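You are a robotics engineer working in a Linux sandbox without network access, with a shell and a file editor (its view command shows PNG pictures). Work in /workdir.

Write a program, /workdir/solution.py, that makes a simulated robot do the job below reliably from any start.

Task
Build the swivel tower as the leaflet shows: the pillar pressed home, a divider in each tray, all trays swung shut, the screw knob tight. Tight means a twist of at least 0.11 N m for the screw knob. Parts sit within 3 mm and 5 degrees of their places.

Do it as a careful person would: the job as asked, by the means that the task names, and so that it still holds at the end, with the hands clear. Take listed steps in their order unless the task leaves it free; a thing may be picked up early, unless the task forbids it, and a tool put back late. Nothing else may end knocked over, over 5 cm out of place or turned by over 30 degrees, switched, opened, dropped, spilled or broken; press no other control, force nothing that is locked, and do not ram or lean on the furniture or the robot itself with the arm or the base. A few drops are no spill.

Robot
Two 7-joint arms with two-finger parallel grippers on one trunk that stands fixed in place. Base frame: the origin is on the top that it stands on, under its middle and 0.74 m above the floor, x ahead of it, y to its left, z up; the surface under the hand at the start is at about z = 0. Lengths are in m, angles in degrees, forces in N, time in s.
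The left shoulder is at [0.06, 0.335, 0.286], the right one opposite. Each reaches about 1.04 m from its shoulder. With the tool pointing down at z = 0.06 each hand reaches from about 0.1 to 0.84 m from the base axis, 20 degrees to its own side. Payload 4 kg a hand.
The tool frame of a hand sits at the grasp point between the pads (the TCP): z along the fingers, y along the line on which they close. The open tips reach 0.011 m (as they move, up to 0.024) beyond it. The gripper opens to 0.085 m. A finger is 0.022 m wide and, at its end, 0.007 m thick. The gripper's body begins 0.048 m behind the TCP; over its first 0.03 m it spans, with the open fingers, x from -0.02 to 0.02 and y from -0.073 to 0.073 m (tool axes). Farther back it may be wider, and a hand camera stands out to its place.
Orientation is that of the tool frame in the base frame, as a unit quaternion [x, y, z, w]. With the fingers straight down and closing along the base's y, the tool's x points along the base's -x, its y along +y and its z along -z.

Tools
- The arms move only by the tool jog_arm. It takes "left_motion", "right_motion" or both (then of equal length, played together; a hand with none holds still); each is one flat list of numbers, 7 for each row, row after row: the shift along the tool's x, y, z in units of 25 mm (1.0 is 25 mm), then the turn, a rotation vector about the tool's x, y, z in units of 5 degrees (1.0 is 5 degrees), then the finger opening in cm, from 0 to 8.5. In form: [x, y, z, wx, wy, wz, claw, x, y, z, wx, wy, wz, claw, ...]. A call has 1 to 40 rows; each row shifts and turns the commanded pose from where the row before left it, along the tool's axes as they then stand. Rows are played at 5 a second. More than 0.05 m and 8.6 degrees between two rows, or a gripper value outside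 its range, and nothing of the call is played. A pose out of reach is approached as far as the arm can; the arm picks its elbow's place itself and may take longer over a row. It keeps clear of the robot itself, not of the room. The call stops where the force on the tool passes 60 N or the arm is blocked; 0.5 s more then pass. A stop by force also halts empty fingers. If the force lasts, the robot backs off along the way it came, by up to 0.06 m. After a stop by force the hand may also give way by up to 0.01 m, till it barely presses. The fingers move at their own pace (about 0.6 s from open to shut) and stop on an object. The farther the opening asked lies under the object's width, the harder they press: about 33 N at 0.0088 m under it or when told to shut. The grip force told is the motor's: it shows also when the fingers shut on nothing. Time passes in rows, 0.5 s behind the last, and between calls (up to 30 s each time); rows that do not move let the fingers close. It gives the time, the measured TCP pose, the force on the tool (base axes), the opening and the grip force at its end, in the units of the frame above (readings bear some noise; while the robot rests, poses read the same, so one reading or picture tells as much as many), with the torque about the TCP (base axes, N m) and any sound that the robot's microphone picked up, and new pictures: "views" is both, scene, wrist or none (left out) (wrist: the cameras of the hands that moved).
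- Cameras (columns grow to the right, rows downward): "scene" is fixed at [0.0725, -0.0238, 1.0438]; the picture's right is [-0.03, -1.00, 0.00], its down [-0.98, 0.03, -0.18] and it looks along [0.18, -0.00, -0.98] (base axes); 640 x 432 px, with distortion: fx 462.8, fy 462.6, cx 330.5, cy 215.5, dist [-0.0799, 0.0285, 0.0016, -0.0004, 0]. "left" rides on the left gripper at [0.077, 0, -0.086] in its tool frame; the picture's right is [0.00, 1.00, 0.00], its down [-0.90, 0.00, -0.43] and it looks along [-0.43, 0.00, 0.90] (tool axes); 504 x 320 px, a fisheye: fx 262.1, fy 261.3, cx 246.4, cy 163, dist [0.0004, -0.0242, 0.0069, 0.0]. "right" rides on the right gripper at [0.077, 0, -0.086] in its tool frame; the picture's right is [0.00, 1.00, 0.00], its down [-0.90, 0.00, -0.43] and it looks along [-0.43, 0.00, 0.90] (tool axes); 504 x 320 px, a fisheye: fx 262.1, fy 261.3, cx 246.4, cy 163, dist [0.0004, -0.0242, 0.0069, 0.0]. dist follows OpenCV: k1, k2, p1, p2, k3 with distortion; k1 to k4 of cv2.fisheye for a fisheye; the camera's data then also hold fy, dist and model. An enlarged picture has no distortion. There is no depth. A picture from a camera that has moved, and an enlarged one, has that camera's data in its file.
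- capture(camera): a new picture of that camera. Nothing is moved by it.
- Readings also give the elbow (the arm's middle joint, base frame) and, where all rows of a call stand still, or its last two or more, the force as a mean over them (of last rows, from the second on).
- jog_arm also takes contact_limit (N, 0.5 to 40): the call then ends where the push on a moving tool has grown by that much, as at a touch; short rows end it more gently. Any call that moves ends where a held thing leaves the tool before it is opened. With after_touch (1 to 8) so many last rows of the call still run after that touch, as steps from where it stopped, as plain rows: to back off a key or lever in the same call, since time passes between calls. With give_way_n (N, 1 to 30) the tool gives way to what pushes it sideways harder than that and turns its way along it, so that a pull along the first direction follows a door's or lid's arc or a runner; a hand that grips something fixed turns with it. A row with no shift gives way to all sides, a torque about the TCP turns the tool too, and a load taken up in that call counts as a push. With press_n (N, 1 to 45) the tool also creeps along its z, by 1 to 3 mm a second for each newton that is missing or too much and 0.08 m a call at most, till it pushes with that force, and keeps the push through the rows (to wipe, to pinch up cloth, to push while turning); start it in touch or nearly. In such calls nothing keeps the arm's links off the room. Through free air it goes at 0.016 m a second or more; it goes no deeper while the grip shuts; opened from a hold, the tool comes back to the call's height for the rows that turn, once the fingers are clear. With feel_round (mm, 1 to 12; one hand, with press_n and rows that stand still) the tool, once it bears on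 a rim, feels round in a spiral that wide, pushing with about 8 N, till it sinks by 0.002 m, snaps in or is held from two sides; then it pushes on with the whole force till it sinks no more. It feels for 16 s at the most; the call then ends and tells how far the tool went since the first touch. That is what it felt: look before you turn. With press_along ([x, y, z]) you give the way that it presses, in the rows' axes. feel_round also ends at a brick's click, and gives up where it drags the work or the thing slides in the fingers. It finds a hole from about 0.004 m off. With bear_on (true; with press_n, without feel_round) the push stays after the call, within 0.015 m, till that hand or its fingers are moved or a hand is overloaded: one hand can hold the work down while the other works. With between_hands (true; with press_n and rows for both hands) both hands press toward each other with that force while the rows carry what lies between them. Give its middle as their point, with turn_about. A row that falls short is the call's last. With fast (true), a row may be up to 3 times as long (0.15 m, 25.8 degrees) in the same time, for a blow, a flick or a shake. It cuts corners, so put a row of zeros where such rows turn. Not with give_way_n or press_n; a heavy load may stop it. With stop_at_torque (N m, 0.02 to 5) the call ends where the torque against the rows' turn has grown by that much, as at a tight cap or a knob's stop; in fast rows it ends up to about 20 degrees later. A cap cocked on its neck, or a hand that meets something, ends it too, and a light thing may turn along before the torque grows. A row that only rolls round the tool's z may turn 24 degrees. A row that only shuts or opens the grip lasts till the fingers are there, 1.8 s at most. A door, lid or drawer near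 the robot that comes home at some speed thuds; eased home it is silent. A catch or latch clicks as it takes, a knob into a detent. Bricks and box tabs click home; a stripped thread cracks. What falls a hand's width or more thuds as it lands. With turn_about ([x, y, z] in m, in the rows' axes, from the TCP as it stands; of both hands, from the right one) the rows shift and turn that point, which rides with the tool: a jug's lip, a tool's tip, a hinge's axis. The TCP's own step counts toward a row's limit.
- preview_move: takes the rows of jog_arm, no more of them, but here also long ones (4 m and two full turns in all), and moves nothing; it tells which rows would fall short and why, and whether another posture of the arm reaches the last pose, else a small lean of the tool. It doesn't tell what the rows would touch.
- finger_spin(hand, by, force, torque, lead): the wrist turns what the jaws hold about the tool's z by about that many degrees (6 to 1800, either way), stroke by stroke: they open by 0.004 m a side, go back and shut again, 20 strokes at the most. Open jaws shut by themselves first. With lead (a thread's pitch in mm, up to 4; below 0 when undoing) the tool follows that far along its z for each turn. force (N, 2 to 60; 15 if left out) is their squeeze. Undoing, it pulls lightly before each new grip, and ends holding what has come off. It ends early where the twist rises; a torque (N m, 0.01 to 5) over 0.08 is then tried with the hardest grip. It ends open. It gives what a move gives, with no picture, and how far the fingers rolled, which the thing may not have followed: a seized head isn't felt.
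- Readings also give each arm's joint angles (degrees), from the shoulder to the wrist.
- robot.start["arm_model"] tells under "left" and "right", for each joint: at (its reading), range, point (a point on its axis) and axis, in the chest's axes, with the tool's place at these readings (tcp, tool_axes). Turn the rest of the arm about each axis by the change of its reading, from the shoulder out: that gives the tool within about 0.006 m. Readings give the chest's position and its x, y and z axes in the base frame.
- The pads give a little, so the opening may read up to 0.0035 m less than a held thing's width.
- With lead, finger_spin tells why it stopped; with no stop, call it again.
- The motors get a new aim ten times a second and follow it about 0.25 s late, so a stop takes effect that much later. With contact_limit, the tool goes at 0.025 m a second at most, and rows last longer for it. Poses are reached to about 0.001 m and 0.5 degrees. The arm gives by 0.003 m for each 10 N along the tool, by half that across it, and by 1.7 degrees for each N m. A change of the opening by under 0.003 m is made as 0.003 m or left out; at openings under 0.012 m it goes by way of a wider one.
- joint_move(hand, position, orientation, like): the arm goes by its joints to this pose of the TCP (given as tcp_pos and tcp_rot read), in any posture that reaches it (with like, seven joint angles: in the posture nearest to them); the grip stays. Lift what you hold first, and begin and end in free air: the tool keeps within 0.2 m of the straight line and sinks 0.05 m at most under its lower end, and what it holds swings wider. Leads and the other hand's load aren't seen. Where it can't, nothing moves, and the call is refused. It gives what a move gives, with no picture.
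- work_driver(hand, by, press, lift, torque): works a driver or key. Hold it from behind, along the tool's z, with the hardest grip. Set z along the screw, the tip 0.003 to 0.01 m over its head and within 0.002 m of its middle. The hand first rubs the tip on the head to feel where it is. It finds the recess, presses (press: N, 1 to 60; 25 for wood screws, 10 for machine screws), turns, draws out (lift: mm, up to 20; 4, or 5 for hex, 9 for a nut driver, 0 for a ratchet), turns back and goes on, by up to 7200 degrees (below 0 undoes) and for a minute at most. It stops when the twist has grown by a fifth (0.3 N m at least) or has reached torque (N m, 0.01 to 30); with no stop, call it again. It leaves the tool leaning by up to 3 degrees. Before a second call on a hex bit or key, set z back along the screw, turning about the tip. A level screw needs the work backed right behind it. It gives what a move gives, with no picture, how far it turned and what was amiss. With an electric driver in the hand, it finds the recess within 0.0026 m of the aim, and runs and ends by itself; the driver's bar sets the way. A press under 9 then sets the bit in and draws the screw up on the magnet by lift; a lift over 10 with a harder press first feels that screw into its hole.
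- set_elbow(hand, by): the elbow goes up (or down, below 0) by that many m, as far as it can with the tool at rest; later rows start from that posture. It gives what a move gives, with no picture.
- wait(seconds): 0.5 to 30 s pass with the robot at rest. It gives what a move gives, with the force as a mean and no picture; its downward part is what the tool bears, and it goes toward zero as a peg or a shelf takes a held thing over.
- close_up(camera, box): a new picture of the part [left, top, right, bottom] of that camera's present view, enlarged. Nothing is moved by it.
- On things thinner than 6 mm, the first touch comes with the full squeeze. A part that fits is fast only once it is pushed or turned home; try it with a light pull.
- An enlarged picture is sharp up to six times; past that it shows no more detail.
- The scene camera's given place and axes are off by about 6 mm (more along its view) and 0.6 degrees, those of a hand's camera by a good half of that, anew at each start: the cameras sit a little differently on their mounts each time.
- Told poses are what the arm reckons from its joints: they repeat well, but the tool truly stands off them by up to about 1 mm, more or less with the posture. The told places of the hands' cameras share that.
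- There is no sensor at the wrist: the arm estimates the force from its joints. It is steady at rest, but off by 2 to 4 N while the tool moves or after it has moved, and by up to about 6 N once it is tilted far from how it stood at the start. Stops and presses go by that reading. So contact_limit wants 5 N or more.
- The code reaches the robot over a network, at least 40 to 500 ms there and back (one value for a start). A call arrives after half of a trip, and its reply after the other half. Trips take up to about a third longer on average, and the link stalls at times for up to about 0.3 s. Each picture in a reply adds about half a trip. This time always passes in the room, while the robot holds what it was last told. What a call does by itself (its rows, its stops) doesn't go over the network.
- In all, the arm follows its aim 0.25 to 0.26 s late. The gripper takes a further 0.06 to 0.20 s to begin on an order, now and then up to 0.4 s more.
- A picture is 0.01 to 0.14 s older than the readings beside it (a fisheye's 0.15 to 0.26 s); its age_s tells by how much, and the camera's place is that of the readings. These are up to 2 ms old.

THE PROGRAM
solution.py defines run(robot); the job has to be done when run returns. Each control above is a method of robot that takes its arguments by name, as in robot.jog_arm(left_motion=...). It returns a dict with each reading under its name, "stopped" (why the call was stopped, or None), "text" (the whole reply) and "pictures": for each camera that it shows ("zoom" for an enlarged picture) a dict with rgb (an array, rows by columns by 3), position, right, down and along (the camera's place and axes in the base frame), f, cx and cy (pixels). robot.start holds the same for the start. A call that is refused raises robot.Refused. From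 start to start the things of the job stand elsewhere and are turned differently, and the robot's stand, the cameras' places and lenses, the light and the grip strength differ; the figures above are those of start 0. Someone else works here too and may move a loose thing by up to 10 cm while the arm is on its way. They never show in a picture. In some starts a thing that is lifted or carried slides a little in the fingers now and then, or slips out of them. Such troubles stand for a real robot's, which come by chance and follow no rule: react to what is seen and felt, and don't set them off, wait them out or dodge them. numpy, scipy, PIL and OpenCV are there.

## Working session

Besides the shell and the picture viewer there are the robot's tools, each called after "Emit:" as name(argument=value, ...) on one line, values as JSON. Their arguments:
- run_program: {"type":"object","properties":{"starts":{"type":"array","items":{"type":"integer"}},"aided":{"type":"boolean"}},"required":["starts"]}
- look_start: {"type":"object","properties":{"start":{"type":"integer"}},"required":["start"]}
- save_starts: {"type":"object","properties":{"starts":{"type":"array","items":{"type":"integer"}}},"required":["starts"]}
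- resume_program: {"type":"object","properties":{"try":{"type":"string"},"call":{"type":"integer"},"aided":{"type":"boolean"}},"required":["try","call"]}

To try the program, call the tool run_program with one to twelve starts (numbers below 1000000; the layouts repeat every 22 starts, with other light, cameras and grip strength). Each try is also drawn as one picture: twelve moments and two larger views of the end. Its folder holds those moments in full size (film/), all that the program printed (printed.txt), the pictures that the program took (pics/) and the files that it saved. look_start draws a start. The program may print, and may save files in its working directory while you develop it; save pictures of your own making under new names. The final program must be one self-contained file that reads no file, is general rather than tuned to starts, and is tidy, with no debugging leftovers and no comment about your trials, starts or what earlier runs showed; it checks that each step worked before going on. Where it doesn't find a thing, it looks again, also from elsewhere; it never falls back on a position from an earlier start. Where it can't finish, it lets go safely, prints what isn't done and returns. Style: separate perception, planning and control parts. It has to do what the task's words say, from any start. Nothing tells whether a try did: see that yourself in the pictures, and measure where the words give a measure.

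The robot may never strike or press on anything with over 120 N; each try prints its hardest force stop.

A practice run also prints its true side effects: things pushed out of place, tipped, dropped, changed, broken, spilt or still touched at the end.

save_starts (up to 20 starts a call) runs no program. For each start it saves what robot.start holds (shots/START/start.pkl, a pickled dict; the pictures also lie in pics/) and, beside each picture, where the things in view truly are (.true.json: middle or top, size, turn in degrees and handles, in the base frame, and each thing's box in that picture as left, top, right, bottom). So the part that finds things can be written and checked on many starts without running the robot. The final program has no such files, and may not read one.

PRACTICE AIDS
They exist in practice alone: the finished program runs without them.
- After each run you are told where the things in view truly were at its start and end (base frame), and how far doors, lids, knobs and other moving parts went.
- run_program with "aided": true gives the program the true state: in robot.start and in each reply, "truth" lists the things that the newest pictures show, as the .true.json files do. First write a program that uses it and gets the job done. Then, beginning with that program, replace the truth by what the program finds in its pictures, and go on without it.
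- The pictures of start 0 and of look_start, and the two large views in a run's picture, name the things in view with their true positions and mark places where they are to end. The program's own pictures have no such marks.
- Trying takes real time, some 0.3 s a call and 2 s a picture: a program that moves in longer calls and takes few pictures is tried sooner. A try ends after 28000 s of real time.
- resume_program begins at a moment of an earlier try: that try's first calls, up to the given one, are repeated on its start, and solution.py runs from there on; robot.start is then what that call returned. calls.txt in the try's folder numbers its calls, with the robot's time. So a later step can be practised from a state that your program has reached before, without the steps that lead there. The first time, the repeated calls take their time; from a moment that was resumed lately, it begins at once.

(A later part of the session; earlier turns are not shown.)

```bash
cd /workdir; cat src/50_control.py; sed -n 1,330p src/60_job.py
```

```text
# ======================================================================================
# Control
# ======================================================================================

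class Arm:
    """One arm with its gripper and its camera."""
    WIDE, TOUCH, HARDEST_TWIST = 85 * MM, 7, 0.4

    def __init__(self, robot, side):
        self.robot, self.side = robot, side
        start = robot.start
        chest = shift(*start["chest position"])
        chest[:3, :3] = np.array(start["chest axes"]).T
        self.chain, self.heard = Chain(start["arm_model"][side], chest), ""
        self.read(start)
        self.aim, self.claw = self.pose, self.WIDE
        self.lens, self.mount = start["pictures"][side], Mount()
        self.eye = inv(self.pose) @ told_pose(self.lens)

    def read(self, reply):
        side = self.side
        self.pose = shift(*reply[f"{side}_tcp_pos"])
        self.pose[:3, :3] = Rotation.from_quat(reply[f"{side}_tcp_rot"]).as_matrix()
        self.joints, self.gap = np.radians(reply[f"{side}_joint angles"]), reply[f"{side}_finger_gap"]
        self.elbow = np.array(reply[f"{side}_elbow"])
        self.heard += str(reply.get("heard", ""))
        return reply

    def balls(self):
        return self.chain.balls([self.pose], self.elbow[None])

    def rows(self, poses):
        """The flat list of rows that leads from the present aim through some poses."""
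        steps = np.array([step_between(a, b) for a, b in zip([self.aim, *poses], poses)])
        return np.c_[steps[:, :3] / 0.025, np.degrees(steps[:, 3:]) / 5,
                     np.full(len(poses), self.claw * 100)].ravel().tolist()

    def note(self, reply, aim):
        """Takes in the reply to rows that led to `aim`; tells why they fell short, if they did."""
        self.read(reply)
        short = reply["stopped"] or ("out of reach" if "out of reach" in reply["text"] else None)
        self.aim = self.pose if short else aim
        return short

    def play(self, poses, **options):
        """Plays rows through some poses; gives the last reply and why they fell short, if so."""
        for first in range(0, len(poses), 40):
            part = poses[first:first + 40]
            reply = self.robot.jog_arm(**{f"{self.side}_motion": self.rows(part)}, **options)
            short = self.note(reply, part[-1])
            if short:
                break
        return reply, short

    def trim(self):
        """In free air the tool rests within a step of its aim, which keeps the aim known."""
        off = np.clip(self.aim[:3, 3] - self.pose[:3, 3], -0.65 * MM, 0.65 * MM)
        twist = np.clip(rotation_vector(self.aim @ inv(self.pose)), -0.005, 0.005)
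        self.aim = turn(twist) @ self.pose
        self.aim[:3, 3] = self.pose[:3, 3] + off

    def follow(self, poses):
        """Goes through free air and comes to rest."""
        short = self.play([*poses, poses[-1]])[1]
        if short:
            raise Trouble(f"the {self.side} arm fell short: {short}")
        self.trim()

    def take(self, route):
        for way, joints in route.legs:
            if joints is None:
                self.follow(way)
            else:
                self.swing(way, joints)

    def swing(self, pose, joints):
        """Goes to a pose by the joints."""
        try:
            reply = self.robot.joint_move(
                hand=self.side, position=pose[:3, 3].tolist(), like=np.degrees(joints).tolist(),
                orientation=Rotation.from_matrix(pose[:3, :3]).as_quat().tolist())
        except self.robot.Refused:
            self.chain.refused.append(joints)
            raise
        short = self.note(reply, pose)
        if short:
            raise Trouble(f"the {self.side} arm fell short: {short}")
        self.trim()
        self.move(pose)

    def move(self, pose, step=0.048):
        self.follow(glide(self.aim, pose, step))

    def rise(self, height, step=0.02):
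        self.move(shift(z=height) @ self.aim, step)

    def feel(self, poses):
        """Goes through poses as far as the way is free; tells whether it touched something."""
        short = self.play(poses, contact_limit=self.TOUCH)[1]
        if short and "force" not in short:
            raise Trouble(f"the {self.side} arm fell short: {short}")
        return bool(short)

    def reach(self, pose, step=5 * MM):
        return self.feel(glide(self.aim, pose, step, 2))

    def press(self, force, seconds, **options):
        """Pushes straight down with a force."""
        along = (-self.pose[2, :3]).tolist()
        self.play([self.aim] * round(5 * seconds), press_n=force, press_along=along, **options)
        self.aim = self.pose

    def set_jaws(self, opening):
        self.claw = opening
        self.play([self.aim])

    def holds(self, grip):
        return self.claw == 0 and abs(self.gap - grip.width) < max(0.15 * grip.width, 2.2 * MM)

    def twist(self, axis, angle, force):
        """Presses down and turns clockwise round an upright axis; tells if the torque stopped it."""
        angles = np.linspace(0, angle, int(np.ceil(angle / 8)) + 1)
        poses = [axis @ turn_z(-angle) @ inv(axis) @ self.aim for angle in (0, *angles)]
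        short = self.play(poses, press_n=force, stop_at_torque=self.HARDEST_TWIST)[1]
        self.aim = self.pose
        if short and "torque" not in short:
            raise Trouble(f"the {self.side} arm fell short: {short}")
        return bool(short)

    def roll_to(self, roll):
        """Rolls the tool on the spot, the way that the last joint allows."""
        angle = roll - self.chain.roll(self.aim)
        shares = np.linspace(0, 1, int(abs(angle) / 20) + 2)[1:]
        self.follow([self.aim @ turn_z(share * angle) for share in shares])

    def camera(self, pose):
        """The hand's camera as it would stand with the tool at a pose."""
        return Camera(self.lens, pose @ self.eye, self.mount, hand_at(pose, self.gap))

    def view(self, picture):
        return View(picture, self.mount, hand_at(self.pose, self.gap))

    def glance(self):
        return self.view(self.robot.capture(camera=self.side)["pictures"][self.side])

    def close_up(self, points, margin=12):
        """An enlarged view of some points."""
        camera = self.camera(self.pose)
        pixels = np.clip(camera.project(points)[0], 0, camera.size)
        middle = (pixels.min(0) + pixels.max(0)) / 2
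        half = np.maximum(np.ptp(pixels, axis=0) / 2 + margin, 42)
        corners = np.clip([middle - half, middle + half], 0, camera.size).astype(int)
        reply = self.robot.close_up(camera=self.side, box=corners.ravel().tolist())
        return self.view(reply["pictures"]["zoom"])


def follow_together(robot, paths):
    """Plays a path for each of both arms at the same time and brings them to rest."""
    count = max(len(poses) for poses in paths.values()) + 1
    paths = {arm: poses + poses[-1:] * (count - len(poses)) for arm, poses in paths.items()}
    for first in range(0, count, 40):
        parts = {arm: poses[first:first + 40] for arm, poses in paths.items()}
        reply = robot.jog_arm(**{f"{arm.side}_motion": arm.rows(part) for arm, part in parts.items()})
        if any([arm.note(reply, part[-1]) for arm, part in parts.items()]):
            return
    for arm in paths:
        arm.trim()


# ======================================================================================
# The job
# ======================================================================================

@dataclass
class Hold:
    """A part in a hand."""
    arm: Arm
    shape: Shape
    grip: Grip          # as it was planned
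    tool: np.ndarray    # the tool's pose in the part's frame, as last measured
    failures: int = 0

    @property
    def body(self):
        return Body(self.shape, self.arm.pose @ inv(self.tool))


class Job:
    """Works through the leaflet, looking before and checking after each step."""
    ATTEMPTS = 10
    CARRY = STUD_TOP + 25 * MM    # above this height a part is clear of the tower
    SETTLE = 4.5 * MM             # fingers may meet what a part lies on this far above their goal
    THREAD_ANGLE = 360 * (THREAD_START - THREAD_END) / THREAD_PITCH
    DITHER = ((0, 0), (0, 0), (0, 0), (1, 0), (-1, 0), (0, 1), (0, -1))    # mm, fit after fit

    def __init__(self, robot):
        self.robot, self.steps = robot, leaflet()
        self.arms = {side: Arm(robot, side) for side in ("left", "right")}
        self.planner = Planner({side: arm.chain for side, arm in self.arms.items()})
        self.scene, self.hold, self.working = Scene(), None, None
        self.step, self.dither, self.troubles = self.steps[0], None, (Trouble, robot.Refused)
        self.last_seen, self.pressed, self.screwed = {}, False, 0.0

    def run(self):
        try:
            self.survey()
            for step in self.steps:
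                self.persist(step, self.add)
            self.persist(self.steps[-1], self.tighten)
            print("The tower is built.")
        except (Defeat, *self.troubles) as trouble:
            missing = [step.name for step in self.steps if step.name not in self.scene.built]
            print(f"Stopped, as {trouble}. Not done: {', '.join([*missing, 'tightening'])}.")
        self.withdraw()

    def persist(self, step, action):
        """Tries an action until it works, backing off after each failure."""
        self.step, self.dither, self.planner.shunned = step, itertools.cycle(self.DITHER), []
        for _ in range(self.ATTEMPTS):
            try:
                return action(step)
            except self.troubles as trouble:
                print(f"{step.name}: {trouble}")
            with contextlib.suppress(*self.troubles):
                self.back_off(step)
        raise Defeat(f"the {step.name} would not go into its place")

    def add(self, step):
        """Adds a part to the tower."""
        if self.hold and (self.hold.failures > 1 or self.hold.grip not in step.kind.grips):
            self.put_away(step)
        if not self.hold:
            self.fetch(step)
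        if self.hold:
            self.fit(step, self.align(step) @ spot_at(*next(self.dither), 0))
            if not self.look_at_seat(step):
                raise Trouble("it is not seen in its place")
        if step.name not in self.scene.built:
            raise Trouble("it does not sit right")

    # Finding things -------------------------------------------------------------------

    def survey(self):
        """Looks over the bench with both hands, and learns how their cameras sit."""
        arms = list(self.arms.values())
        views = [arm.view(arm.lens) for arm in arms]
        paths, way = {}, {arm: np.copysign(1, arm.chain.roll(arm.pose)) for arm in arms}
        for arm in arms:
            out = np.array([0.31, arm.pose[1, 3]]) - arm.chain.shoulder[:2]
            out[0] = max(out[0], np.sqrt(max(0.3 ** 2 - out[1] ** 2, 0)))
            spot = arm.chain.upright([*arm.chain.shoulder[:2] + out, 0.37], 120 * way[arm])
            paths[arm] = glide(arm.aim, spot)
        for _ in range(3):
            follow_together(self.robot, paths)
            views += [arm.glance() for arm in arms]
            paths = {arm: [arm.aim @ turn_z(-way[arm] * angle) for angle in range(20, 121, 20)]
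                     for arm in arms}
        for arm in arms:
            pictures = [view.picture for view in views if view.mount is arm.mount]
            calibrate_on_pads(pictures, arm.eye, arm.mount, arm.gap)
        sides = [view.pose[1, 3] for view in views]
        region, mounts = [(-0.06, min(sides) - 0.25), (0.72, max(sides) + 0.35)], [a.mount for a in arms]
        refine(Finder(views, region).rims(), views, (6, 6, 0, 0, 0, 0), mounts=mounts,
               doubts=(3, 2, 1.2, 0.7, 0.4))
        finder, scene = Finder(views, region), self.scene
        middle = shift(0.35, np.mean(sides))
        found = {name: finder.find(name) or self.look_for(name, middle)
                 for name in ("foot", "pillar", "rack")}
        scene.foot, stand = found["foot"].pose, found["pillar"].pose
        scene.fixed["stand"] = Body(STAND, stand)
        scene.loose["pillar"] = Body(PILLAR, stand @ shift(z=STAND_TOP))
        scene.set_rack(found["rack"], [s.name for s in self.steps if s.kind is DIVIDER_KIND])
        self.planner.set_bench(scene.bench())
        for step in self.steps:
            self.last_seen[step.name] = middle
            body = step.name not in scene.loose and finder.find(step.name)
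            if body:
                scene.loose[step.name] = body

    def recognise(self, name, views, near, reach):
        """A thing that some views show within `reach` of a place, or None."""
        solids = self.scene.solids(name) if name != "foot" else self.scene.on_table()
        region = [near[:2, 3] - reach - 0.07, near[:2, 3] + reach + 0.07]
        finder = Finder(views, region, solids + self.load())
        if name == "foot" and self.scene.foot is not None:
            return finder.foot(self.scene.tower().shape)
        return finder.find(name)

    def look_round(self, spot, points=None):
        """Views from above a place with the hand rolled three ways; of some points, close ones."""
        point = self.planner.vantage(spot)
        arms = [self.hold.arm] if self.hold else self.arms.values()
        arm = min(arms, key=lambda arm: arm.chain.strain(arm.chain.upright(point, 0))
                  + 0.5 * (arm is not self.working))
        way, views = np.copysign(1, arm.chain.roll(arm.pose)), []
        for roll in (110, 0, -110):
            route = self.route(arm, arm.chain.upright(point, way * roll))
            if route:
                self.take(arm, route)
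                views.append(arm.glance() if points is None else arm.close_up(points, 20))
        return views

    def look_for(self, name, near):
        """Looks for the foot, the stand or the rack."""
        for spot in lookouts(near, 0.25)[:12]:
            views = self.look_round(spot)
            body = views and self.recognise(name, views, spot, 0.22)
            if body:
                return body
        raise Defeat(f"the {name} is nowhere to be seen")

    def search(self, step):
        """Finds a part however it lies, starting where it was last seen."""
        name, shape, scene = step.name, step.kind.shape, self.scene

        def strays(spot, points, reach, *poses):
            views = self.look_round(spot, points)
            if len(views) < 2:
                return []
            return scene.strays(name, shape, views, self.planner.bench, spot, reach, poses)

        if (self.working and apart(self.working.pose, scene.seat(step)) < 0.06
                and apart(self.last_seen[name], scene.seat(step)) < 0.015
                and self.look_at_seat(step)):
            return
        for spot in lookouts(self.last_seen[name], 0.16)[:40]:
            for guess in strays(spot, place(spot, arc(125, 20)[:, :3]), 0.12):
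                for body in strays(guess.pose @ shape.middle(), guess.skin(), 0.08, guess.pose):
                    return self.note(step, body)
        raise Defeat(f"the {name} is nowhere to be seen")

    def note(self, step, body):
        """Notes a part as built if it sits in its place, and else as loose."""
        scene = self.scene
        offs = (inv(scene.foot @ step.seat @ turn_z(angle)) @ body.pose for angle in step.kind.turns)
        off = min(offs, key=lambda off: abs(yaw_of(off)))
        if (self.pressed and norm(off[:3, 3]) < step.kind.leeway and tilt_of(off) < 3.5
                and abs(yaw_of(off)) < 8):
            angle = yaw_of(off) if step.kind is TRAY_KIND else 0
            scene.built[step.name] = Body(body.shape, swung(angle) @ step.seat)
            scene.loose.pop(step.name, None)
        else:
            scene.loose[step.name] = body

    def look_again(self, arm, step):
        """Finds a part anew from just above it; tells whether it is about where it was."""
        name, before = step.name, self.scene.loose.pop(step.name)
        self.last_seen[name] = before.pose
        body, solids = Body(before.shape, before.pose), self.scene.solids()
        view = arm.close_up(before.skin(), 25)
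        if (step.kind is DIVIDER_KIND and tilt_of(body.pose) < 45
                and fit_divider(body, view, solids, (4, 9, 0, 0, 0, 2.4)) > 0.25):
            there = True
            count_crests([body], [view])
        elif has_fallen(before.pose) or step.kind is DIVIDER_KIND:
            body.pose = before.pose
            there = has_fallen(before.pose) and fit_fallen(name, body, view, solids)
        elif step.kind.turns == ANY_TURN:
            there = fit_on_table(body, [view], solids, 7, 0) > 0.5
        else:
            there = fit_turnable(body, [view], solids) > 0.6
        if not there:
            movable = step.kind in (TRAY_KIND, LID_KIND, KNOB_KIND) and not has_fallen(before.pose)
            body = movable and self.recognise(name, [arm.glance()], before.pose, 0.11)
        if body:
            self.scene.loose[name] = body
        return there and norm(rotation_vector(inv(before.pose) @ body.pose)) < np.radians(8)

    # Getting about --------------------------------------------------------------------

    def load(self):
        """The solids of the part that is held."""
        return self.hold.body.solids() if self.hold else []

    def postures(self):
        return {side: (arm.joints, arm.aim) for side, arm in self.arms.items()}

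    def obstacles(self, arm):
        """The things on the table, and the other hand if that holds a part."""
        if self.hold and self.hold.arm is not arm:
            return self.scene.solids() + self.load() + hand_at(self.hold.arm.pose, self.hold.arm.gap)
        return self.scene.solids()

    def route(self, arm, pose, dip=0.0):
        hold = self.hold
        load = place(inv(hold.tool), hold.shape.skin()) if hold and hold.arm is arm else ()
        return self.planner.route(arm.side, arm.joints, arm.aim, pose, self.obstacles(arm), load, dip)

    def take(self, arm, route):
        self.make_room(arm, route.balls, 0.02)
        self.working = arm
        arm.take(route)

    def travel(self, arm, *poses, dip=0.0):
        """Goes to the first of some poses to which there is a free way."""
        route = next(filter(None, (self.route(arm, pose, dip) for pose in poses)), None)
        if route is None:
            raise Trouble(f"the {arm.side} arm has no free way")
        self.take(arm, route)

    def make_room(self, arm, balls, margin):
        """Moves the other arm away if it is idle and near the room that this one needs."""
        other = self.arms[opposite(arm.side)]
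        if ball_gap(balls, other.balls()) < margin:
            idle = not (self.hold and self.hold.arm is other)
            route = idle and self.planner.parking(other.side, other.joints, other.aim,
                                                  self.obstacles(other), balls, arm.balls())
            if route:
                other.take(route)
            elif ball_gap(balls, other.balls()) < 0:
                raise Trouble(f"the {other.side} arm cannot get out of the way")

    def watch(self, arm, pose, body):
        """Goes to the pose near a given one from which the camera sees the most of a body."""
        load = [solid.moved(inv(arm.pose)) for solid in self.load()]
        site = Site(pose, self.scene.solids(), 0)

        def loss(spot):
            camera = arm.camera(spot)
            eye = place(inv(body.pose), camera.pose[:3, 3])
            points = place(body.pose, body.shape.samples(eye)[:, :3])
            seen = camera.visible(points, body.solids() + [solid.moved(spot) for solid in load])
            return (apart(spot, pose) - seen.mean()
                    + 0.05 * min(self.planner.effort(arm.side, site, spot, arm.gap), 20))

        back, aside = (unit(pose[:3, k] * [-1, -1, 0]) for k in (0, 1))
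        spots = sorted((shift(*x * back + y * aside) @ pose
                        for x in (0, 0.035, 0.07) for y in (0, 0.04, -0.04)), key=loss)
        self.travel(arm, *spots[:3], pose)

    # Fetching a part ------------------------------------------------------------------

    def seat_site(self, step):
        return Site(self.scene.seat(step), self.scene.solids(step.name), step.lift)

    def plan(self, step):
        """How to take a part, and whether it can go straight to its seat in that grip."""
        kind, planner, arms, seat = step.kind, self.planner, self.postures(), self.seat_site(step)
        pose = self.scene.loose[step.name].pose
        source = Site(shift(z=self.SETTLE * has_fallen(pose)) @ pose, seat.things, planner.HOVER)
        fitting = [] if kind is KNOB_KIND and has_fallen(pose) else kind.grips
        direct = planner.transfer(kind, source, seat, arms, planner.picks(source, arms, fitting))
        if direct and (direct.cost < 4 or kind in (PILLAR_KIND, DIVIDER_KIND)):
            return direct, True
        picks = planner.picks(source, arms, kind.grips + kind.spare)
        cost, first = planner.relay(kind, source, planner.stops(kind, seat.things, seat, arms), arms,
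                                    [pick for pick in picks if pick.grip.lean < 60])
        if direct and direct.cost < cost + 1:
            return direct, True
        first = first or planner.transfer(kind, source, None, arms, picks)
        if first is None:
            del self.scene.loose[step.name]
            self.last_seen[step.name] = pose
            raise Trouble("no hand can get at it")
        return first, False

    def fetch(self, step):
        """Takes a part in a grip that suits its seat, unless it turns out to sit there."""
        for _ in range(6):
            if step.name not in self.scene.loose:
                self.search(step)
            if step.name in self.scene.built:
                return
            transfer, direct = self.plan(step)
            arm, grip = self.arms[transfer.side], transfer.grip
            self.make_room(arm, transfer.balls, 0.09)
            arm.claw = grip.opening
            low = self.scene.loose[step.name].pose @ grip.pose
            self.travel(arm, shift(z=self.planner.HOVER) @ low, dip=self.planner.HOVER)
            if self.look_again(arm, step):
                self.pick_up(arm, step, grip)
                if direct:
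                    return
                self.put_away(step)
        raise Trouble("it keeps getting away")

    def close_on(self, arm, body, grip, way):
        """Closes a hand on a part, coming in against a direction; gives the hold."""
        goal = body.pose @ grip.pose
        arm.move(shift(*0.022 * way) @ goal)
        if arm.reach(goal) and norm((arm.pose - goal)[:3, 3]) > self.SETTLE:
            self.planner.shunned.append(goal)
            raise Trouble("the fingers met something on their way")
        arm.set_jaws(0)
        if not arm.holds(grip):
            self.planner.shunned.append(goal)
            raise Trouble(f"the fingers closed to {arm.gap / MM:.1f} mm")
        return Hold(arm, body.shape, grip, inv(body.pose) @ arm.aim)

    def pick_up(self, arm, step, grip):
        body = self.scene.loose[step.name]
        self.hold = self.close_on(arm, body, grip, way_out(body.pose @ grip.pose))
        del self.scene.loose[step.name]
        on_tower = apart(body.pose, self.scene.foot) < 0.06
        arm.reach(shift(z=max(0.016, on_tower * (step.entry - body.pose[2, 3]))) @ arm.aim)
        arm.rise(0.03)
        self.check_hold()
```

```bash
cd /workdir; sed -n 331,700p src/60_job.py
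```

```text
    def check_hold(self):
        if not self.hold.arm.holds(self.hold.grip):
            raise Trouble("it is not held as it should be")

    def measure_hold(self, step, *points):
        """Looks closely at the held part; gives its pose, or None, and the view."""
        hold = self.hold
        shape = hold.shape if hold.grip in step.kind.grips else LOOKS[hold.shape].shape
        pivot = hold.tool @ shift(z=finger_reach(hold.grip.width) - 5 * MM)
        body = Body(shape, hold.body.pose, pivot)
        view = hold.arm.close_up(np.vstack([body.skin(), *points]))
        return body.pose if fit_in_hand(body, view) else None, view

    def update_hold(self, step):
        """Notes how the held part sits in the fingers now, if that shows; gives that grip."""
        hold, pose = self.hold, self.measure_hold(step)[0]
        if pose is not None:
            hold.tool = inv(pose) @ hold.arm.pose
        return replace(hold.grip, pose=hold.tool)

    def put_away(self, step, passes=3):
        """Stands the held part on the table, if need be after passing it from hand to hand.

        Where that cannot be done, the part is laid down as it is.
        """
        kind, planner, things = step.kind, self.planner, self.scene.solids()
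        stops = planner.stops(kind, things, self.seat_site(step), self.postures())
        while True:
            side, grip = self.hold.arm.side, self.update_hold(step)
            poses = planner.landings(kind, side, grip, stops)[:10]
            way = (not poses and passes > 0 and self.hold.failures < 3
                   and planner.handover(kind, side, grip, stops, self.postures(), things))
            if not way:
                return self.set_down(step, poses + planner.layings(kind, side, grip, things))
            self.hand_over(step, way)
            passes -= 1

    def hand_over(self, step, way):
        """Passes the held part to the other hand."""
        hold, giver, taker = self.hold, self.hold.arm, self.arms[way.side]
        back = shift(z=-self.planner.STANDOFF)
        self.travel(giver, way.target @ hold.tool)
        taker.claw = way.grip.opening
        self.travel(taker, way.target @ way.grip.pose @ back)
        self.update_hold(step)
        try:
            self.hold = self.close_on(taker, hold.body, way.grip, -taker.aim[:3, 2])
        finally:
            idle, grip = (taker, way.grip) if self.hold is hold else (giver, hold.grip)
            idle.set_jaws(grip.opening)
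            idle.move(idle.aim @ back, 0.02)
        self.check_hold()
        self.make_room(taker, taker.balls(), 0.12)

    def set_down(self, step, poses):
        """Puts the held part down at the first of some poses to which there is a free way."""
        hold, arm = self.hold, self.hold.arm
        self.travel(arm, *(shift(z=0.03) @ pose @ hold.tool for pose in poses), dip=0.03)
        pose = shift(z=-0.03) @ arm.aim @ inv(hold.tool)
        arm.reach(shift(z=-MM) @ pose @ hold.tool, 4 * MM)
        self.release(step)
        self.scene.loose[step.name] = tidied(Body(hold.shape, pose))

    def release(self, step):
        hold = self.hold
        self.last_seen[step.name], self.hold = hold.body.pose, None
        hold.arm.set_jaws(hold.grip.width + 9 * MM)
        hold.arm.rise(0.03, 0.01)

    # Fitting a part -------------------------------------------------------------------

    def over_seat(self, step):
        """The tool's pose with the held part on its seat, turned as is easiest."""
        arm, site = self.hold.arm, self.seat_site(step)
        poses = [site.pose @ turn_z(angle) @ self.hold.tool for angle in step.kind.turns]
        roll, weight = (-75, 1 / 60) if step.kind is KNOB_KIND else (arm.chain.roll(arm.aim), 1 / 600)
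        efforts = [self.planner.effort(arm.side, site, pose, self.hold.grip.opening)
                   + weight * abs(arm.chain.roll(pose) - roll) for pose in poses]
        if min(efforts) == np.inf:
            self.put_away(step)
            raise Trouble("its place is out of reach with this grip")
        return poses[int(np.argmin(efforts))]

    def sight_tower(self, step):
        """Brings the held part above the tower and finds the tower there; gives the view."""
        arm, scene = self.hold.arm, self.scene
        for _ in range(3):
            high = shift(z=self.CARRY - step.seat[2, 3]) @ self.over_seat(step)
            self.watch(arm, high, scene.tower())
            self.check_hold()
            view, noted = arm.glance(), scene.foot
            view.cover += self.load()
            scene.track(view)
            if scene.refit([view], [], (0, 0, 0.05)) > 0.42:
                return view
            scene.foot = noted
            moved = self.recognise("foot", [view], noted, 0.11) or self.look_for("foot", noted)
            scene.foot = levelled(moved.pose)
        raise Trouble("the tower is not plainly seen")

    def has_tipped(self, step):
        """Whether the held part has been tipped in the fingers by what it met."""
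        pose = self.measure_hold(step)[0]
        return pose is None or tilt_of(self.hold.tool @ inv(self.hold.arm.pose) @ pose) > 3

    def align(self, step):
        """Measures the held part against the tower; gives the tool's pose that seats it."""
        hold, arm, scene = self.hold, self.hold.arm, self.scene
        overview = self.sight_tower(step)
        seat = self.over_seat(step)
        spin = inv(scene.seat(step)) @ seat @ inv(hold.tool)
        self.travel(arm, shift(z=step.lift + 3 * MM) @ seat, dip=step.lift + 3 * MM)
        pose, view = self.measure_hold(step, place(scene.seat(step), (0, 0, step.lift - 0.015)))
        if pose is None:
            raise Trouble("it is not plainly seen in the hand")
        hold.tool = inv(pose) @ arm.pose
        view.cover += self.load()
        scene.refit([overview, view], [], (*step.seat[:2, 3], step.entry))
        return scene.seat(step) @ spin @ hold.tool

    def fit(self, step, seat):
        """Brings the held part to its seat; `seat` is the tool's pose there."""
        {PILLAR_KIND: self.press_pillar, TRAY_KIND: self.thread_tray, LID_KIND: self.lower_lid,
         DIVIDER_KIND: self.slot_divider, KNOB_KIND: self.start_knob}[step.kind](step, seat)

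    @staticmethod
    def poise(arm, pose):
        """Holds the tool as exactly as can be at a pose in free air."""
        arm.move(pose)
        if norm(arm.aim[:3, 3] - pose[:3, 3]) > 0.3 * MM:
            arm.move(pose)

    def short_of(self, seat):
        """How far the tool stands above a pose."""
        return self.hold.arm.pose[2, 3] - seat[2, 3]

    def press_pillar(self, step, seat):
        arm = self.hold.arm
        self.poise(arm, shift(z=step.lift - 3 * MM) @ seat)
        arm.heard = ""
        arm.reach(shift(z=-MM) @ seat, 3 * MM)
        if self.short_of(seat) > 6 * MM:
            arm.press(20, 1, feel_round=4)
        for force in (26, 36):
            if "snap" not in arm.heard and self.short_of(seat) < 6 * MM:
                arm.press(force, 2.4)
        if "snap" not in arm.heard and self.short_of(seat) > 0:
            raise Trouble("it did not snap home")
        self.pressed = True
        self.release(step)

    def thread_tray(self, step, seat):
        """Lowers a tray down the rod, a little open, and swings it shut."""
        arm, frame = self.hold.arm, seat @ inv(self.hold.tool)

        def at(angle, height):
            return frame @ swung(angle, height) @ self.hold.tool

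        self.poise(arm, at(5, step.lift - 3 * MM))
        caught = arm.reach(at(5, ROD_SHOULDER - 13 * MM - step.seat[2, 3]), 3 * MM)
        if caught or self.has_tipped(step):
            raise Trouble("its sleeve caught on the rod")
        if arm.reach(at(5, MM)) and self.short_of(seat) > 3 * MM:
            raise Trouble("it stuck on the rod")
        arm.feel([at(angle, MM) for angle in (4, 3, 2, 1, 0)])
        self.release(step)

    def slot_divider(self, step, seat):
        """Puts a divider in with one end first, and swings its tray shut by it."""
        arm, site = self.hold.arm, self.seat_site(step)
        held = inv(site.pose) @ seat

        def at(x, z, tilt=0):
            return site.pose @ shift(x * MM, 0, z * MM) @ turn_y(tilt) @ held

        end = min((-1, 1), key=lambda end: 0.4 * end
                  + self.planner.crowding(at(0, 21, 4 * end), arm.gap, site.things))
        self.poise(arm, at(-1.8 * end, 27, 4 * end))
        way = [(-1.8, 24, 4), (-1.8, 21, 4), (-1.8, 21, 4), (0.9, 21, 4), (0.9, 21, 4),
               (0.9, 19.5, 2), (0.6, 17, 0), *((0, z, 0) for z in (14, 11, 8, 5, 2.5, 0.5))]
        touched = arm.feel([at(x * end, z, tilt * end) for x, z, tilt in way])
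        if touched and self.short_of(seat) < 16 * MM:
            touched = arm.reach(at(0, 0.5), 2.5 * MM)
        if (touched and self.short_of(seat) > 3 * MM) or self.has_tipped(step):
            raise Trouble("it met something above its place")
        shut = self.scene.foot @ swung(-0.4) @ step.seat @ shift(-0.7 * MM, 0, 0.5 * MM) @ held
        arm.reach(shut, MM)
        self.release(step)

    def lower_lid(self, step, seat):
        arm = self.hold.arm
        self.poise(arm, shift(z=step.lift - 3 * MM) @ seat)
        touched = arm.reach(shift(z=-0.5 * MM) @ seat, 2.5 * MM)
        if (touched and self.short_of(seat) > 3 * MM) or self.has_tipped(step):
            raise Trouble("it met something above its place")
        self.release(step)

    def start_knob(self, step, seat):
        """Sets the knob on its thread and gives it a first turn."""
        arm = self.hold.arm
        self.poise(arm, shift(z=step.lift - 3 * MM) @ seat)
        arm.reach(shift(z=-2 * MM) @ seat, 2 * MM)
        if self.short_of(seat) > 1.6 * MM:
            arm.press(8, 1, feel_round=3)
        if self.short_of(seat) > 1.6 * MM:
            raise Trouble("it did not go onto its thread")
        angle = self.roll_range(arm)[1] - arm.chain.roll(arm.pose)
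        self.screwed += angle
        try:
            arm.twist(levelled(arm.pose @ inv(self.hold.tool)), angle, 6)
        finally:
            self.release(step)

    def look_at_seat(self, step):
        """Looks for a part at its seat from the hand above it; tells whether it shows there."""
        arm, scene = self.working, self.scene
        left = yaw_of(inv(scene.seat(step)) @ self.last_seen[step.name])
        spin = turn_z(min(step.kind.turns, key=lambda angle: abs(wrap(angle - left))))
        high = raised(shift(z=0.02) @ arm.aim, self.CARRY + 0.02)
        for roll in (0, 60, -60):
            body = Body(step.kind.shape, scene.seat(step) @ spin)
            if step.name in scene.built or (roll and not self.route(arm, high @ turn_z(roll))):
                continue
            self.watch(arm, high @ turn_z(roll), body)
            view = arm.close_up(np.vstack([body.skin(), scene.tower().skin()]))
            scene.track(view, body.solids(), (0, -8) if step.kind is KNOB_KIND else (0,))
            scene.refit([view], body.solids(), step.seat[:3, 3])
            body.pose, solids = scene.seat(step) @ spin, scene.tower().solids()
            if step.kind is DIVIDER_KIND:
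                there = fit_divider(body, view, solids, (2, 3, 4, 0, 0, 4.8)) > 0.25
            else:
                there = fit_in_tower(body, [view], solids) > 0.45
            if there:
                self.note(step, body)
        return step.name in scene.built or step.name in scene.loose

    # Tightening the knob --------------------------------------------------------------

    def roll_range(self, arm):
        """How far the tool can roll each way over the knob; makes room for that."""
        *ends, balls = self.planner.roll_range(arm.side, arm.joints, arm.aim, TURNING_GRIP.opening,
                                               self.scene.solids("knob"))
        self.make_room(arm, balls, 0.02)
        return ends

    def over_knob(self, arm, roll, height=0.0):
        """The tool's pose round the knob, as far as that has been screwed down."""
        level = max(THREAD_START - THREAD_PITCH * self.screwed / 360, THREAD_END)
        seat = self.scene.foot @ ROD @ shift(z=level + height)
        return arm.chain.upright((seat @ TURNING_GRIP.pose)[:3, 3], roll)

    def tighten(self, step):
        """Screws the knob down until the tower gives way, or the fingers slip in two grips."""
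        if step.name not in self.scene.built:
            self.add(step)
        arm, firm = self.working, 0
        arm.claw = TURNING_GRIP.opening
        self.travel(arm, *(self.over_knob(arm, roll, 0.03) for roll in (0, -60, 60)), dip=0.03)
        arm.move(self.over_knob(arm, arm.chain.roll(arm.aim), 6 * MM))
        first, last = self.roll_range(arm)
        while firm < 1:
            if self.screwed > 1.6 * self.THREAD_ANGLE or last - first < 40:
                raise Trouble("it does not get tight")
            arm.roll_to(first)
            self.poise(arm, self.over_knob(arm, first))
            arm.set_jaws(0)
            if arm.gap < 12 * MM:
                del self.scene.built[step.name]
                self.screwed = 0.0
            if not arm.holds(TURNING_GRIP):
                raise Trouble(f"the fingers closed to {arm.gap / MM:.1f} mm")
            sign = self.stroke(arm, last)
            firm = sign and firm + sign
            arm.set_jaws(TURNING_GRIP.width + 12 * MM)
            arm.rise(9 * MM)

    def stroke(self, arm, last):
        """Turns the knob up to a roll, by small steps near the thread's end.

        The hand presses down, which keeps the tower still against twice the twist that is asked
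        for.  Gives 1 if the tower turned all the same, and a half if the fingers slipped and sank
        or the wrist felt a hard twist, which may have other causes than a tight knob.
        """
        scene = self.scene
        arm.press(12, 1.2)
        while (room := last - arm.chain.roll(arm.pose)) > 12:
            angle = min(room, max(self.THREAD_ANGLE - 50 - self.screwed, 16))
            start, noted = arm.pose, scene.foot
            stopped = arm.twist(levelled(start), angle, 12)
            self.screwed += arm.chain.roll(arm.pose) - arm.chain.roll(start)
            scene.track(arm.glance(), turns=range(0, -33, -8))
            print(f"stroke {angle:.0f} {self.screwed:.0f} sunk {(start[2, 3] - arm.pose[2, 3])/MM:.1f} tower {yaw_of(inv(noted) @ scene.foot):.1f} {stopped}")
            if yaw_of(inv(noted) @ scene.foot) < -3.5:
                return 1
            if stopped or start[2, 3] - arm.pose[2, 3] > (1.5 + angle / 120) * MM:
                return 0.5
        return 0

    # When something goes wrong --------------------------------------------------------

    def back_off(self, step):
        """Lifts the working hand clear, with the part if it still has it."""
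        hold = self.hold
        arm = hold.arm if hold else self.working
        if arm is None:
            return
        arm.play([arm.aim] * 2)
        if hold and arm.gap > 0.4 * hold.grip.width:
            hold.failures += 1
            height = self.CARRY - hold.body.pose[2, 3]
        else:
            if hold:
                self.last_seen[step.name], self.hold = hold.body.pose, None
            arm.set_jaws(max(arm.claw, arm.gap + 12 * MM if arm.claw == 0 else 0))
            height = min(0.05, self.CARRY + 0.05 - arm.pose[2, 3])
        if height > 0:
            arm.reach(shift(z=min(height, 0.03)) @ arm.aim)
            arm.rise(max(height - 0.03, 0))

    def withdraw(self):
        """Puts down what is held and takes the hands clear."""
        try:
            if self.hold:
                self.put_away(self.step, passes=0)
            for arm in self.arms.values():
                if arm.aim[2, 3] < 0.26:
                    arm.move(raised(arm.aim, 0.26))
        except self.troubles as trouble:
            print(f"While withdrawing: {trouble}")


def run(robot):
    Job(robot).run()
```

```bash
cd /workdir; cat dev/lg.py dev/snap.py dev/resume.sh dev/rec.py dev/ed.py dev/mockall.sh; ls runs | tail -30
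```

```text
"""lg.py RUN a b: the calls in short"""
from replay import *
L=load(f'/workdir/runs/{sys.argv[1]}/log.pkl'); np.set_printoptions(precision=1,suppress=True,linewidth=200)
from scipy.spatial.transform import Rotation as Ro
for n in range(int(sys.argv[2]),int(sys.argv[3])+1):
    name,kw,r=L[n]
    if isinstance(r,str): print(n,name,'REFUSED',r); continue
    sides=[s for s in('left','right') if f'{s}_motion' in kw or kw.get('hand')==s]
    s=f"{n} {r.get('clock',0):.1f} {name} "+' '.join(f"{k}={v if not isinstance(v,list) else len(v)//7}" for k,v in kw.items() if k not in('position','like','orientation','press_along','box'))
    for a in sides:
        z=Ro.from_quat(r[f'{a}_tcp_rot']).as_matrix()
        s+=f" -> {np.array(r[f'{a}_tcp_pos'])*1000} gap {r[f'{a}_finger_gap']*1000:.1f} F {np.array(r[f'{a}_wrist_force'])}"
        if len(sys.argv)>4: s+=f" el {np.array(r[f'{a}_elbow'])*1000} q {np.round(r[f'{a}_joint angles'])} z {z[:,2]}"
    print(s,(r.get('stopped') or '')[:70],r.get('heard') or '')
"""snap.py run call: state of the job after that call (by the run's own code) -> dev/snap.pkl; builds solution.py to go on from there."""
from replay import *; import os
run,n=sys.argv[1],int(sys.argv[2])
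code=open(f'/workdir/runs/{run}/solution.py').read()
m,job,robot,ev=replay(run,n,quiet=True,hooks=()); assert robot.n>n,('diverged',robot.n)
names={getattr(m,k):k for k in ('TRAY','DIVIDER','PILLAR','LID','KNOB','FOOT','STAND','RACK')}
sc=job.scene; pack=lambda d:{k:(names[b.shape],b.pose) for k,b in d.items()}
last=next(x[2] for x in robot.log[n::-1] if isinstance(x[2],dict) and 'left_tcp_pos' in x[2])
pickle.dump(dict(start=robot.start,last=last,foot=sc.foot,fixed=pack(sc.fixed),loose=pack(sc.loose),built=pack(sc.built),
  arms={s:(a.mount.error,a.mount.weight,a.aim,a.claw) for s,a in job.arms.items()},last_seen=job.last_seen,screwed=getattr(job,'screwed',0.0),
  working=job.working and job.working.side,step=job.step.name,hold=job.hold and (job.hold.arm.side,job.step.name,job.hold.grip.pose,job.hold.tool)),open(f'/workdir/dev/snap_{run}_{n}.pkl','wb'))
print('built',list(sc.built),'hold',bool(job.hold))
os.system(f'/workdir/dev/resume.sh {run} {n}')
#!/bin/bash
# resume.sh run call  (needs dev/snap.py run call once)
cd /workdir; echo "SNAP = '/workdir/dev/snap_$1_$2.pkl'" > /tmp/resume.py; ./build.sh dev/rec.py /tmp/resume.py ${@:3}


# ---------------------------------------------------------------- dev recorder
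import pickle as _pk, os as _os, sys as _sys, time as _time, traceback as _tb
class _Rec:
    def __init__(s, robot, past=None):
        s._r, s.Refused, s._past, s._f, s._n = robot, robot.Refused, list(past or []), open("log.pkl", "wb"), 0
        s.start = s._past.pop(0)[2] if s._past else robot.start
        s._save("start", {}, s.start)
    def _save(s, name, kw, reply):
        if isinstance(reply, dict) and reply.get("pictures"):
            reply = dict(reply, pictures={k: dict(p, rgb=cv2.imencode(".png", p["rgb"], [cv2.IMWRITE_PNG_COMPRESSION, 1])[1]) for k, p in reply["pictures"].items()})
        _pk.dump((name, kw, reply), s._f); s._f.flush()
    def __getattr__(s, name):
        def call(**kw):
            if s._past:
                was, _, reply = s._past.pop(0)
                assert was == name, (was, name, s._n)
            else:
                try: reply = getattr(s._r, name)(**kw)
                except s.Refused as e: reply = str(e)
            s._n += 1; s._save(name, kw, reply)
            if isinstance(reply, dict) and "clock" in reply:
                s._t0 = s.__dict__.get("_t0", reply["clock"])
                if reply["clock"] - s._t0 > LIMIT: raise RuntimeError("dev time limit")
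            if isinstance(reply, str): raise s.Refused(reply)
            return reply
        return call
def _load(path):
    out = []
    with open(path, "rb") as f:
        while True:
            try: name, kw, r = _pk.load(f)
            except EOFError: return out
            if isinstance(r, dict):
                for p in (r.get("pictures") or {}).values(): p["rgb"] = cv2.imdecode(p["rgb"], cv2.IMREAD_COLOR)
            out.append((name, kw, r))
SNAP, LIMIT = None, 2500
def _job(robot):
    if not SNAP: return Job(_Rec(robot))
    S = _pk.load(open(SNAP, "rb")); job = Job(_Rec(robot, [("start", {}, S["start"])])); sc = job.scene
    unpack = lambda d: {k: Body(globals()[s], p) for k, (s, p) in d.items()}
    sc.foot, sc.fixed, sc.loose, sc.built = S["foot"], unpack(S["fixed"]), unpack(S["loose"]), unpack(S["built"])
    for s, a in job.arms.items():
        a.read(S["last"]); a.mount.error, a.mount.weight, a.aim, a.claw = S["arms"][s]
    job.last_seen, job.screwed, job.working, job.pressed = S["last_seen"], S["screwed"], job.arms.get(S["working"]), "pillar" in sc.built
    if S["hold"]:
        side, name, pose, tool = S["hold"]; kind = next(s.kind for s in job.steps if s.name == name)
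        job.hold = Hold(job.arms[side], kind.shape, min(kind.grips + kind.spare, key=lambda g: norm(g.pose - pose)), tool)
    job.planner.set_bench(sc.bench()); job.survey = lambda: None
    add = job.add; job.add = lambda step: None if step.name in sc.built else add(step)
    job.resumed = S["step"]
    return job
def _go(job):
    job.run()
def run(robot):
    _go(_job(robot))
def sub(f,a,b,c=1):
    f='/workdir/src/'+[x for x in __import__('os').listdir('/workdir/src') if x.startswith(f)][0]
    s=open(f).read(); assert s.count(a)>=1,(f,a); open(f,'w').write(s.replace(a,b,c))
def between(f,a,b,new):
    """replaces from the start of a up to (not including) b"""
    f='/workdir/src/'+[x for x in __import__('os').listdir('/workdir/src') if x.startswith(f)][0]
    s=open(f).read(); i=s.index(a); j=s.index(b,i+len(a)) if b else len(s); open(f,'w').write(s[:i]+new+s[j:])
cd /workdir; cat src/*.py > dev/core.py; export OMP_NUM_THREADS=1 OPENBLAS_NUM_THREADS=1; (python3 dev/mock.py "${1:-range(0,10)}" > /tmp/a.txt 2>&1 & python3 dev/mock.py "${2:-range(10,20)}" > /tmp/b.txt 2>&1; wait); cat /tmp/a.txt /tmp/b.txt | cut -c1-400
021_start19
022_start1
022_start12
022_start14
022_start19
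022_start3
022_start5
022_start6
022_start8
023_start0
023_start11
023_start16
023_start18
023_start2
023_start3
023_start7
023_start9
024_start22
024_start23
024_start24
024_start25
024_start33
024_start35
024_start36
024_start37
024_start38
024_start39
024_start40
024_start41
025_start41
```

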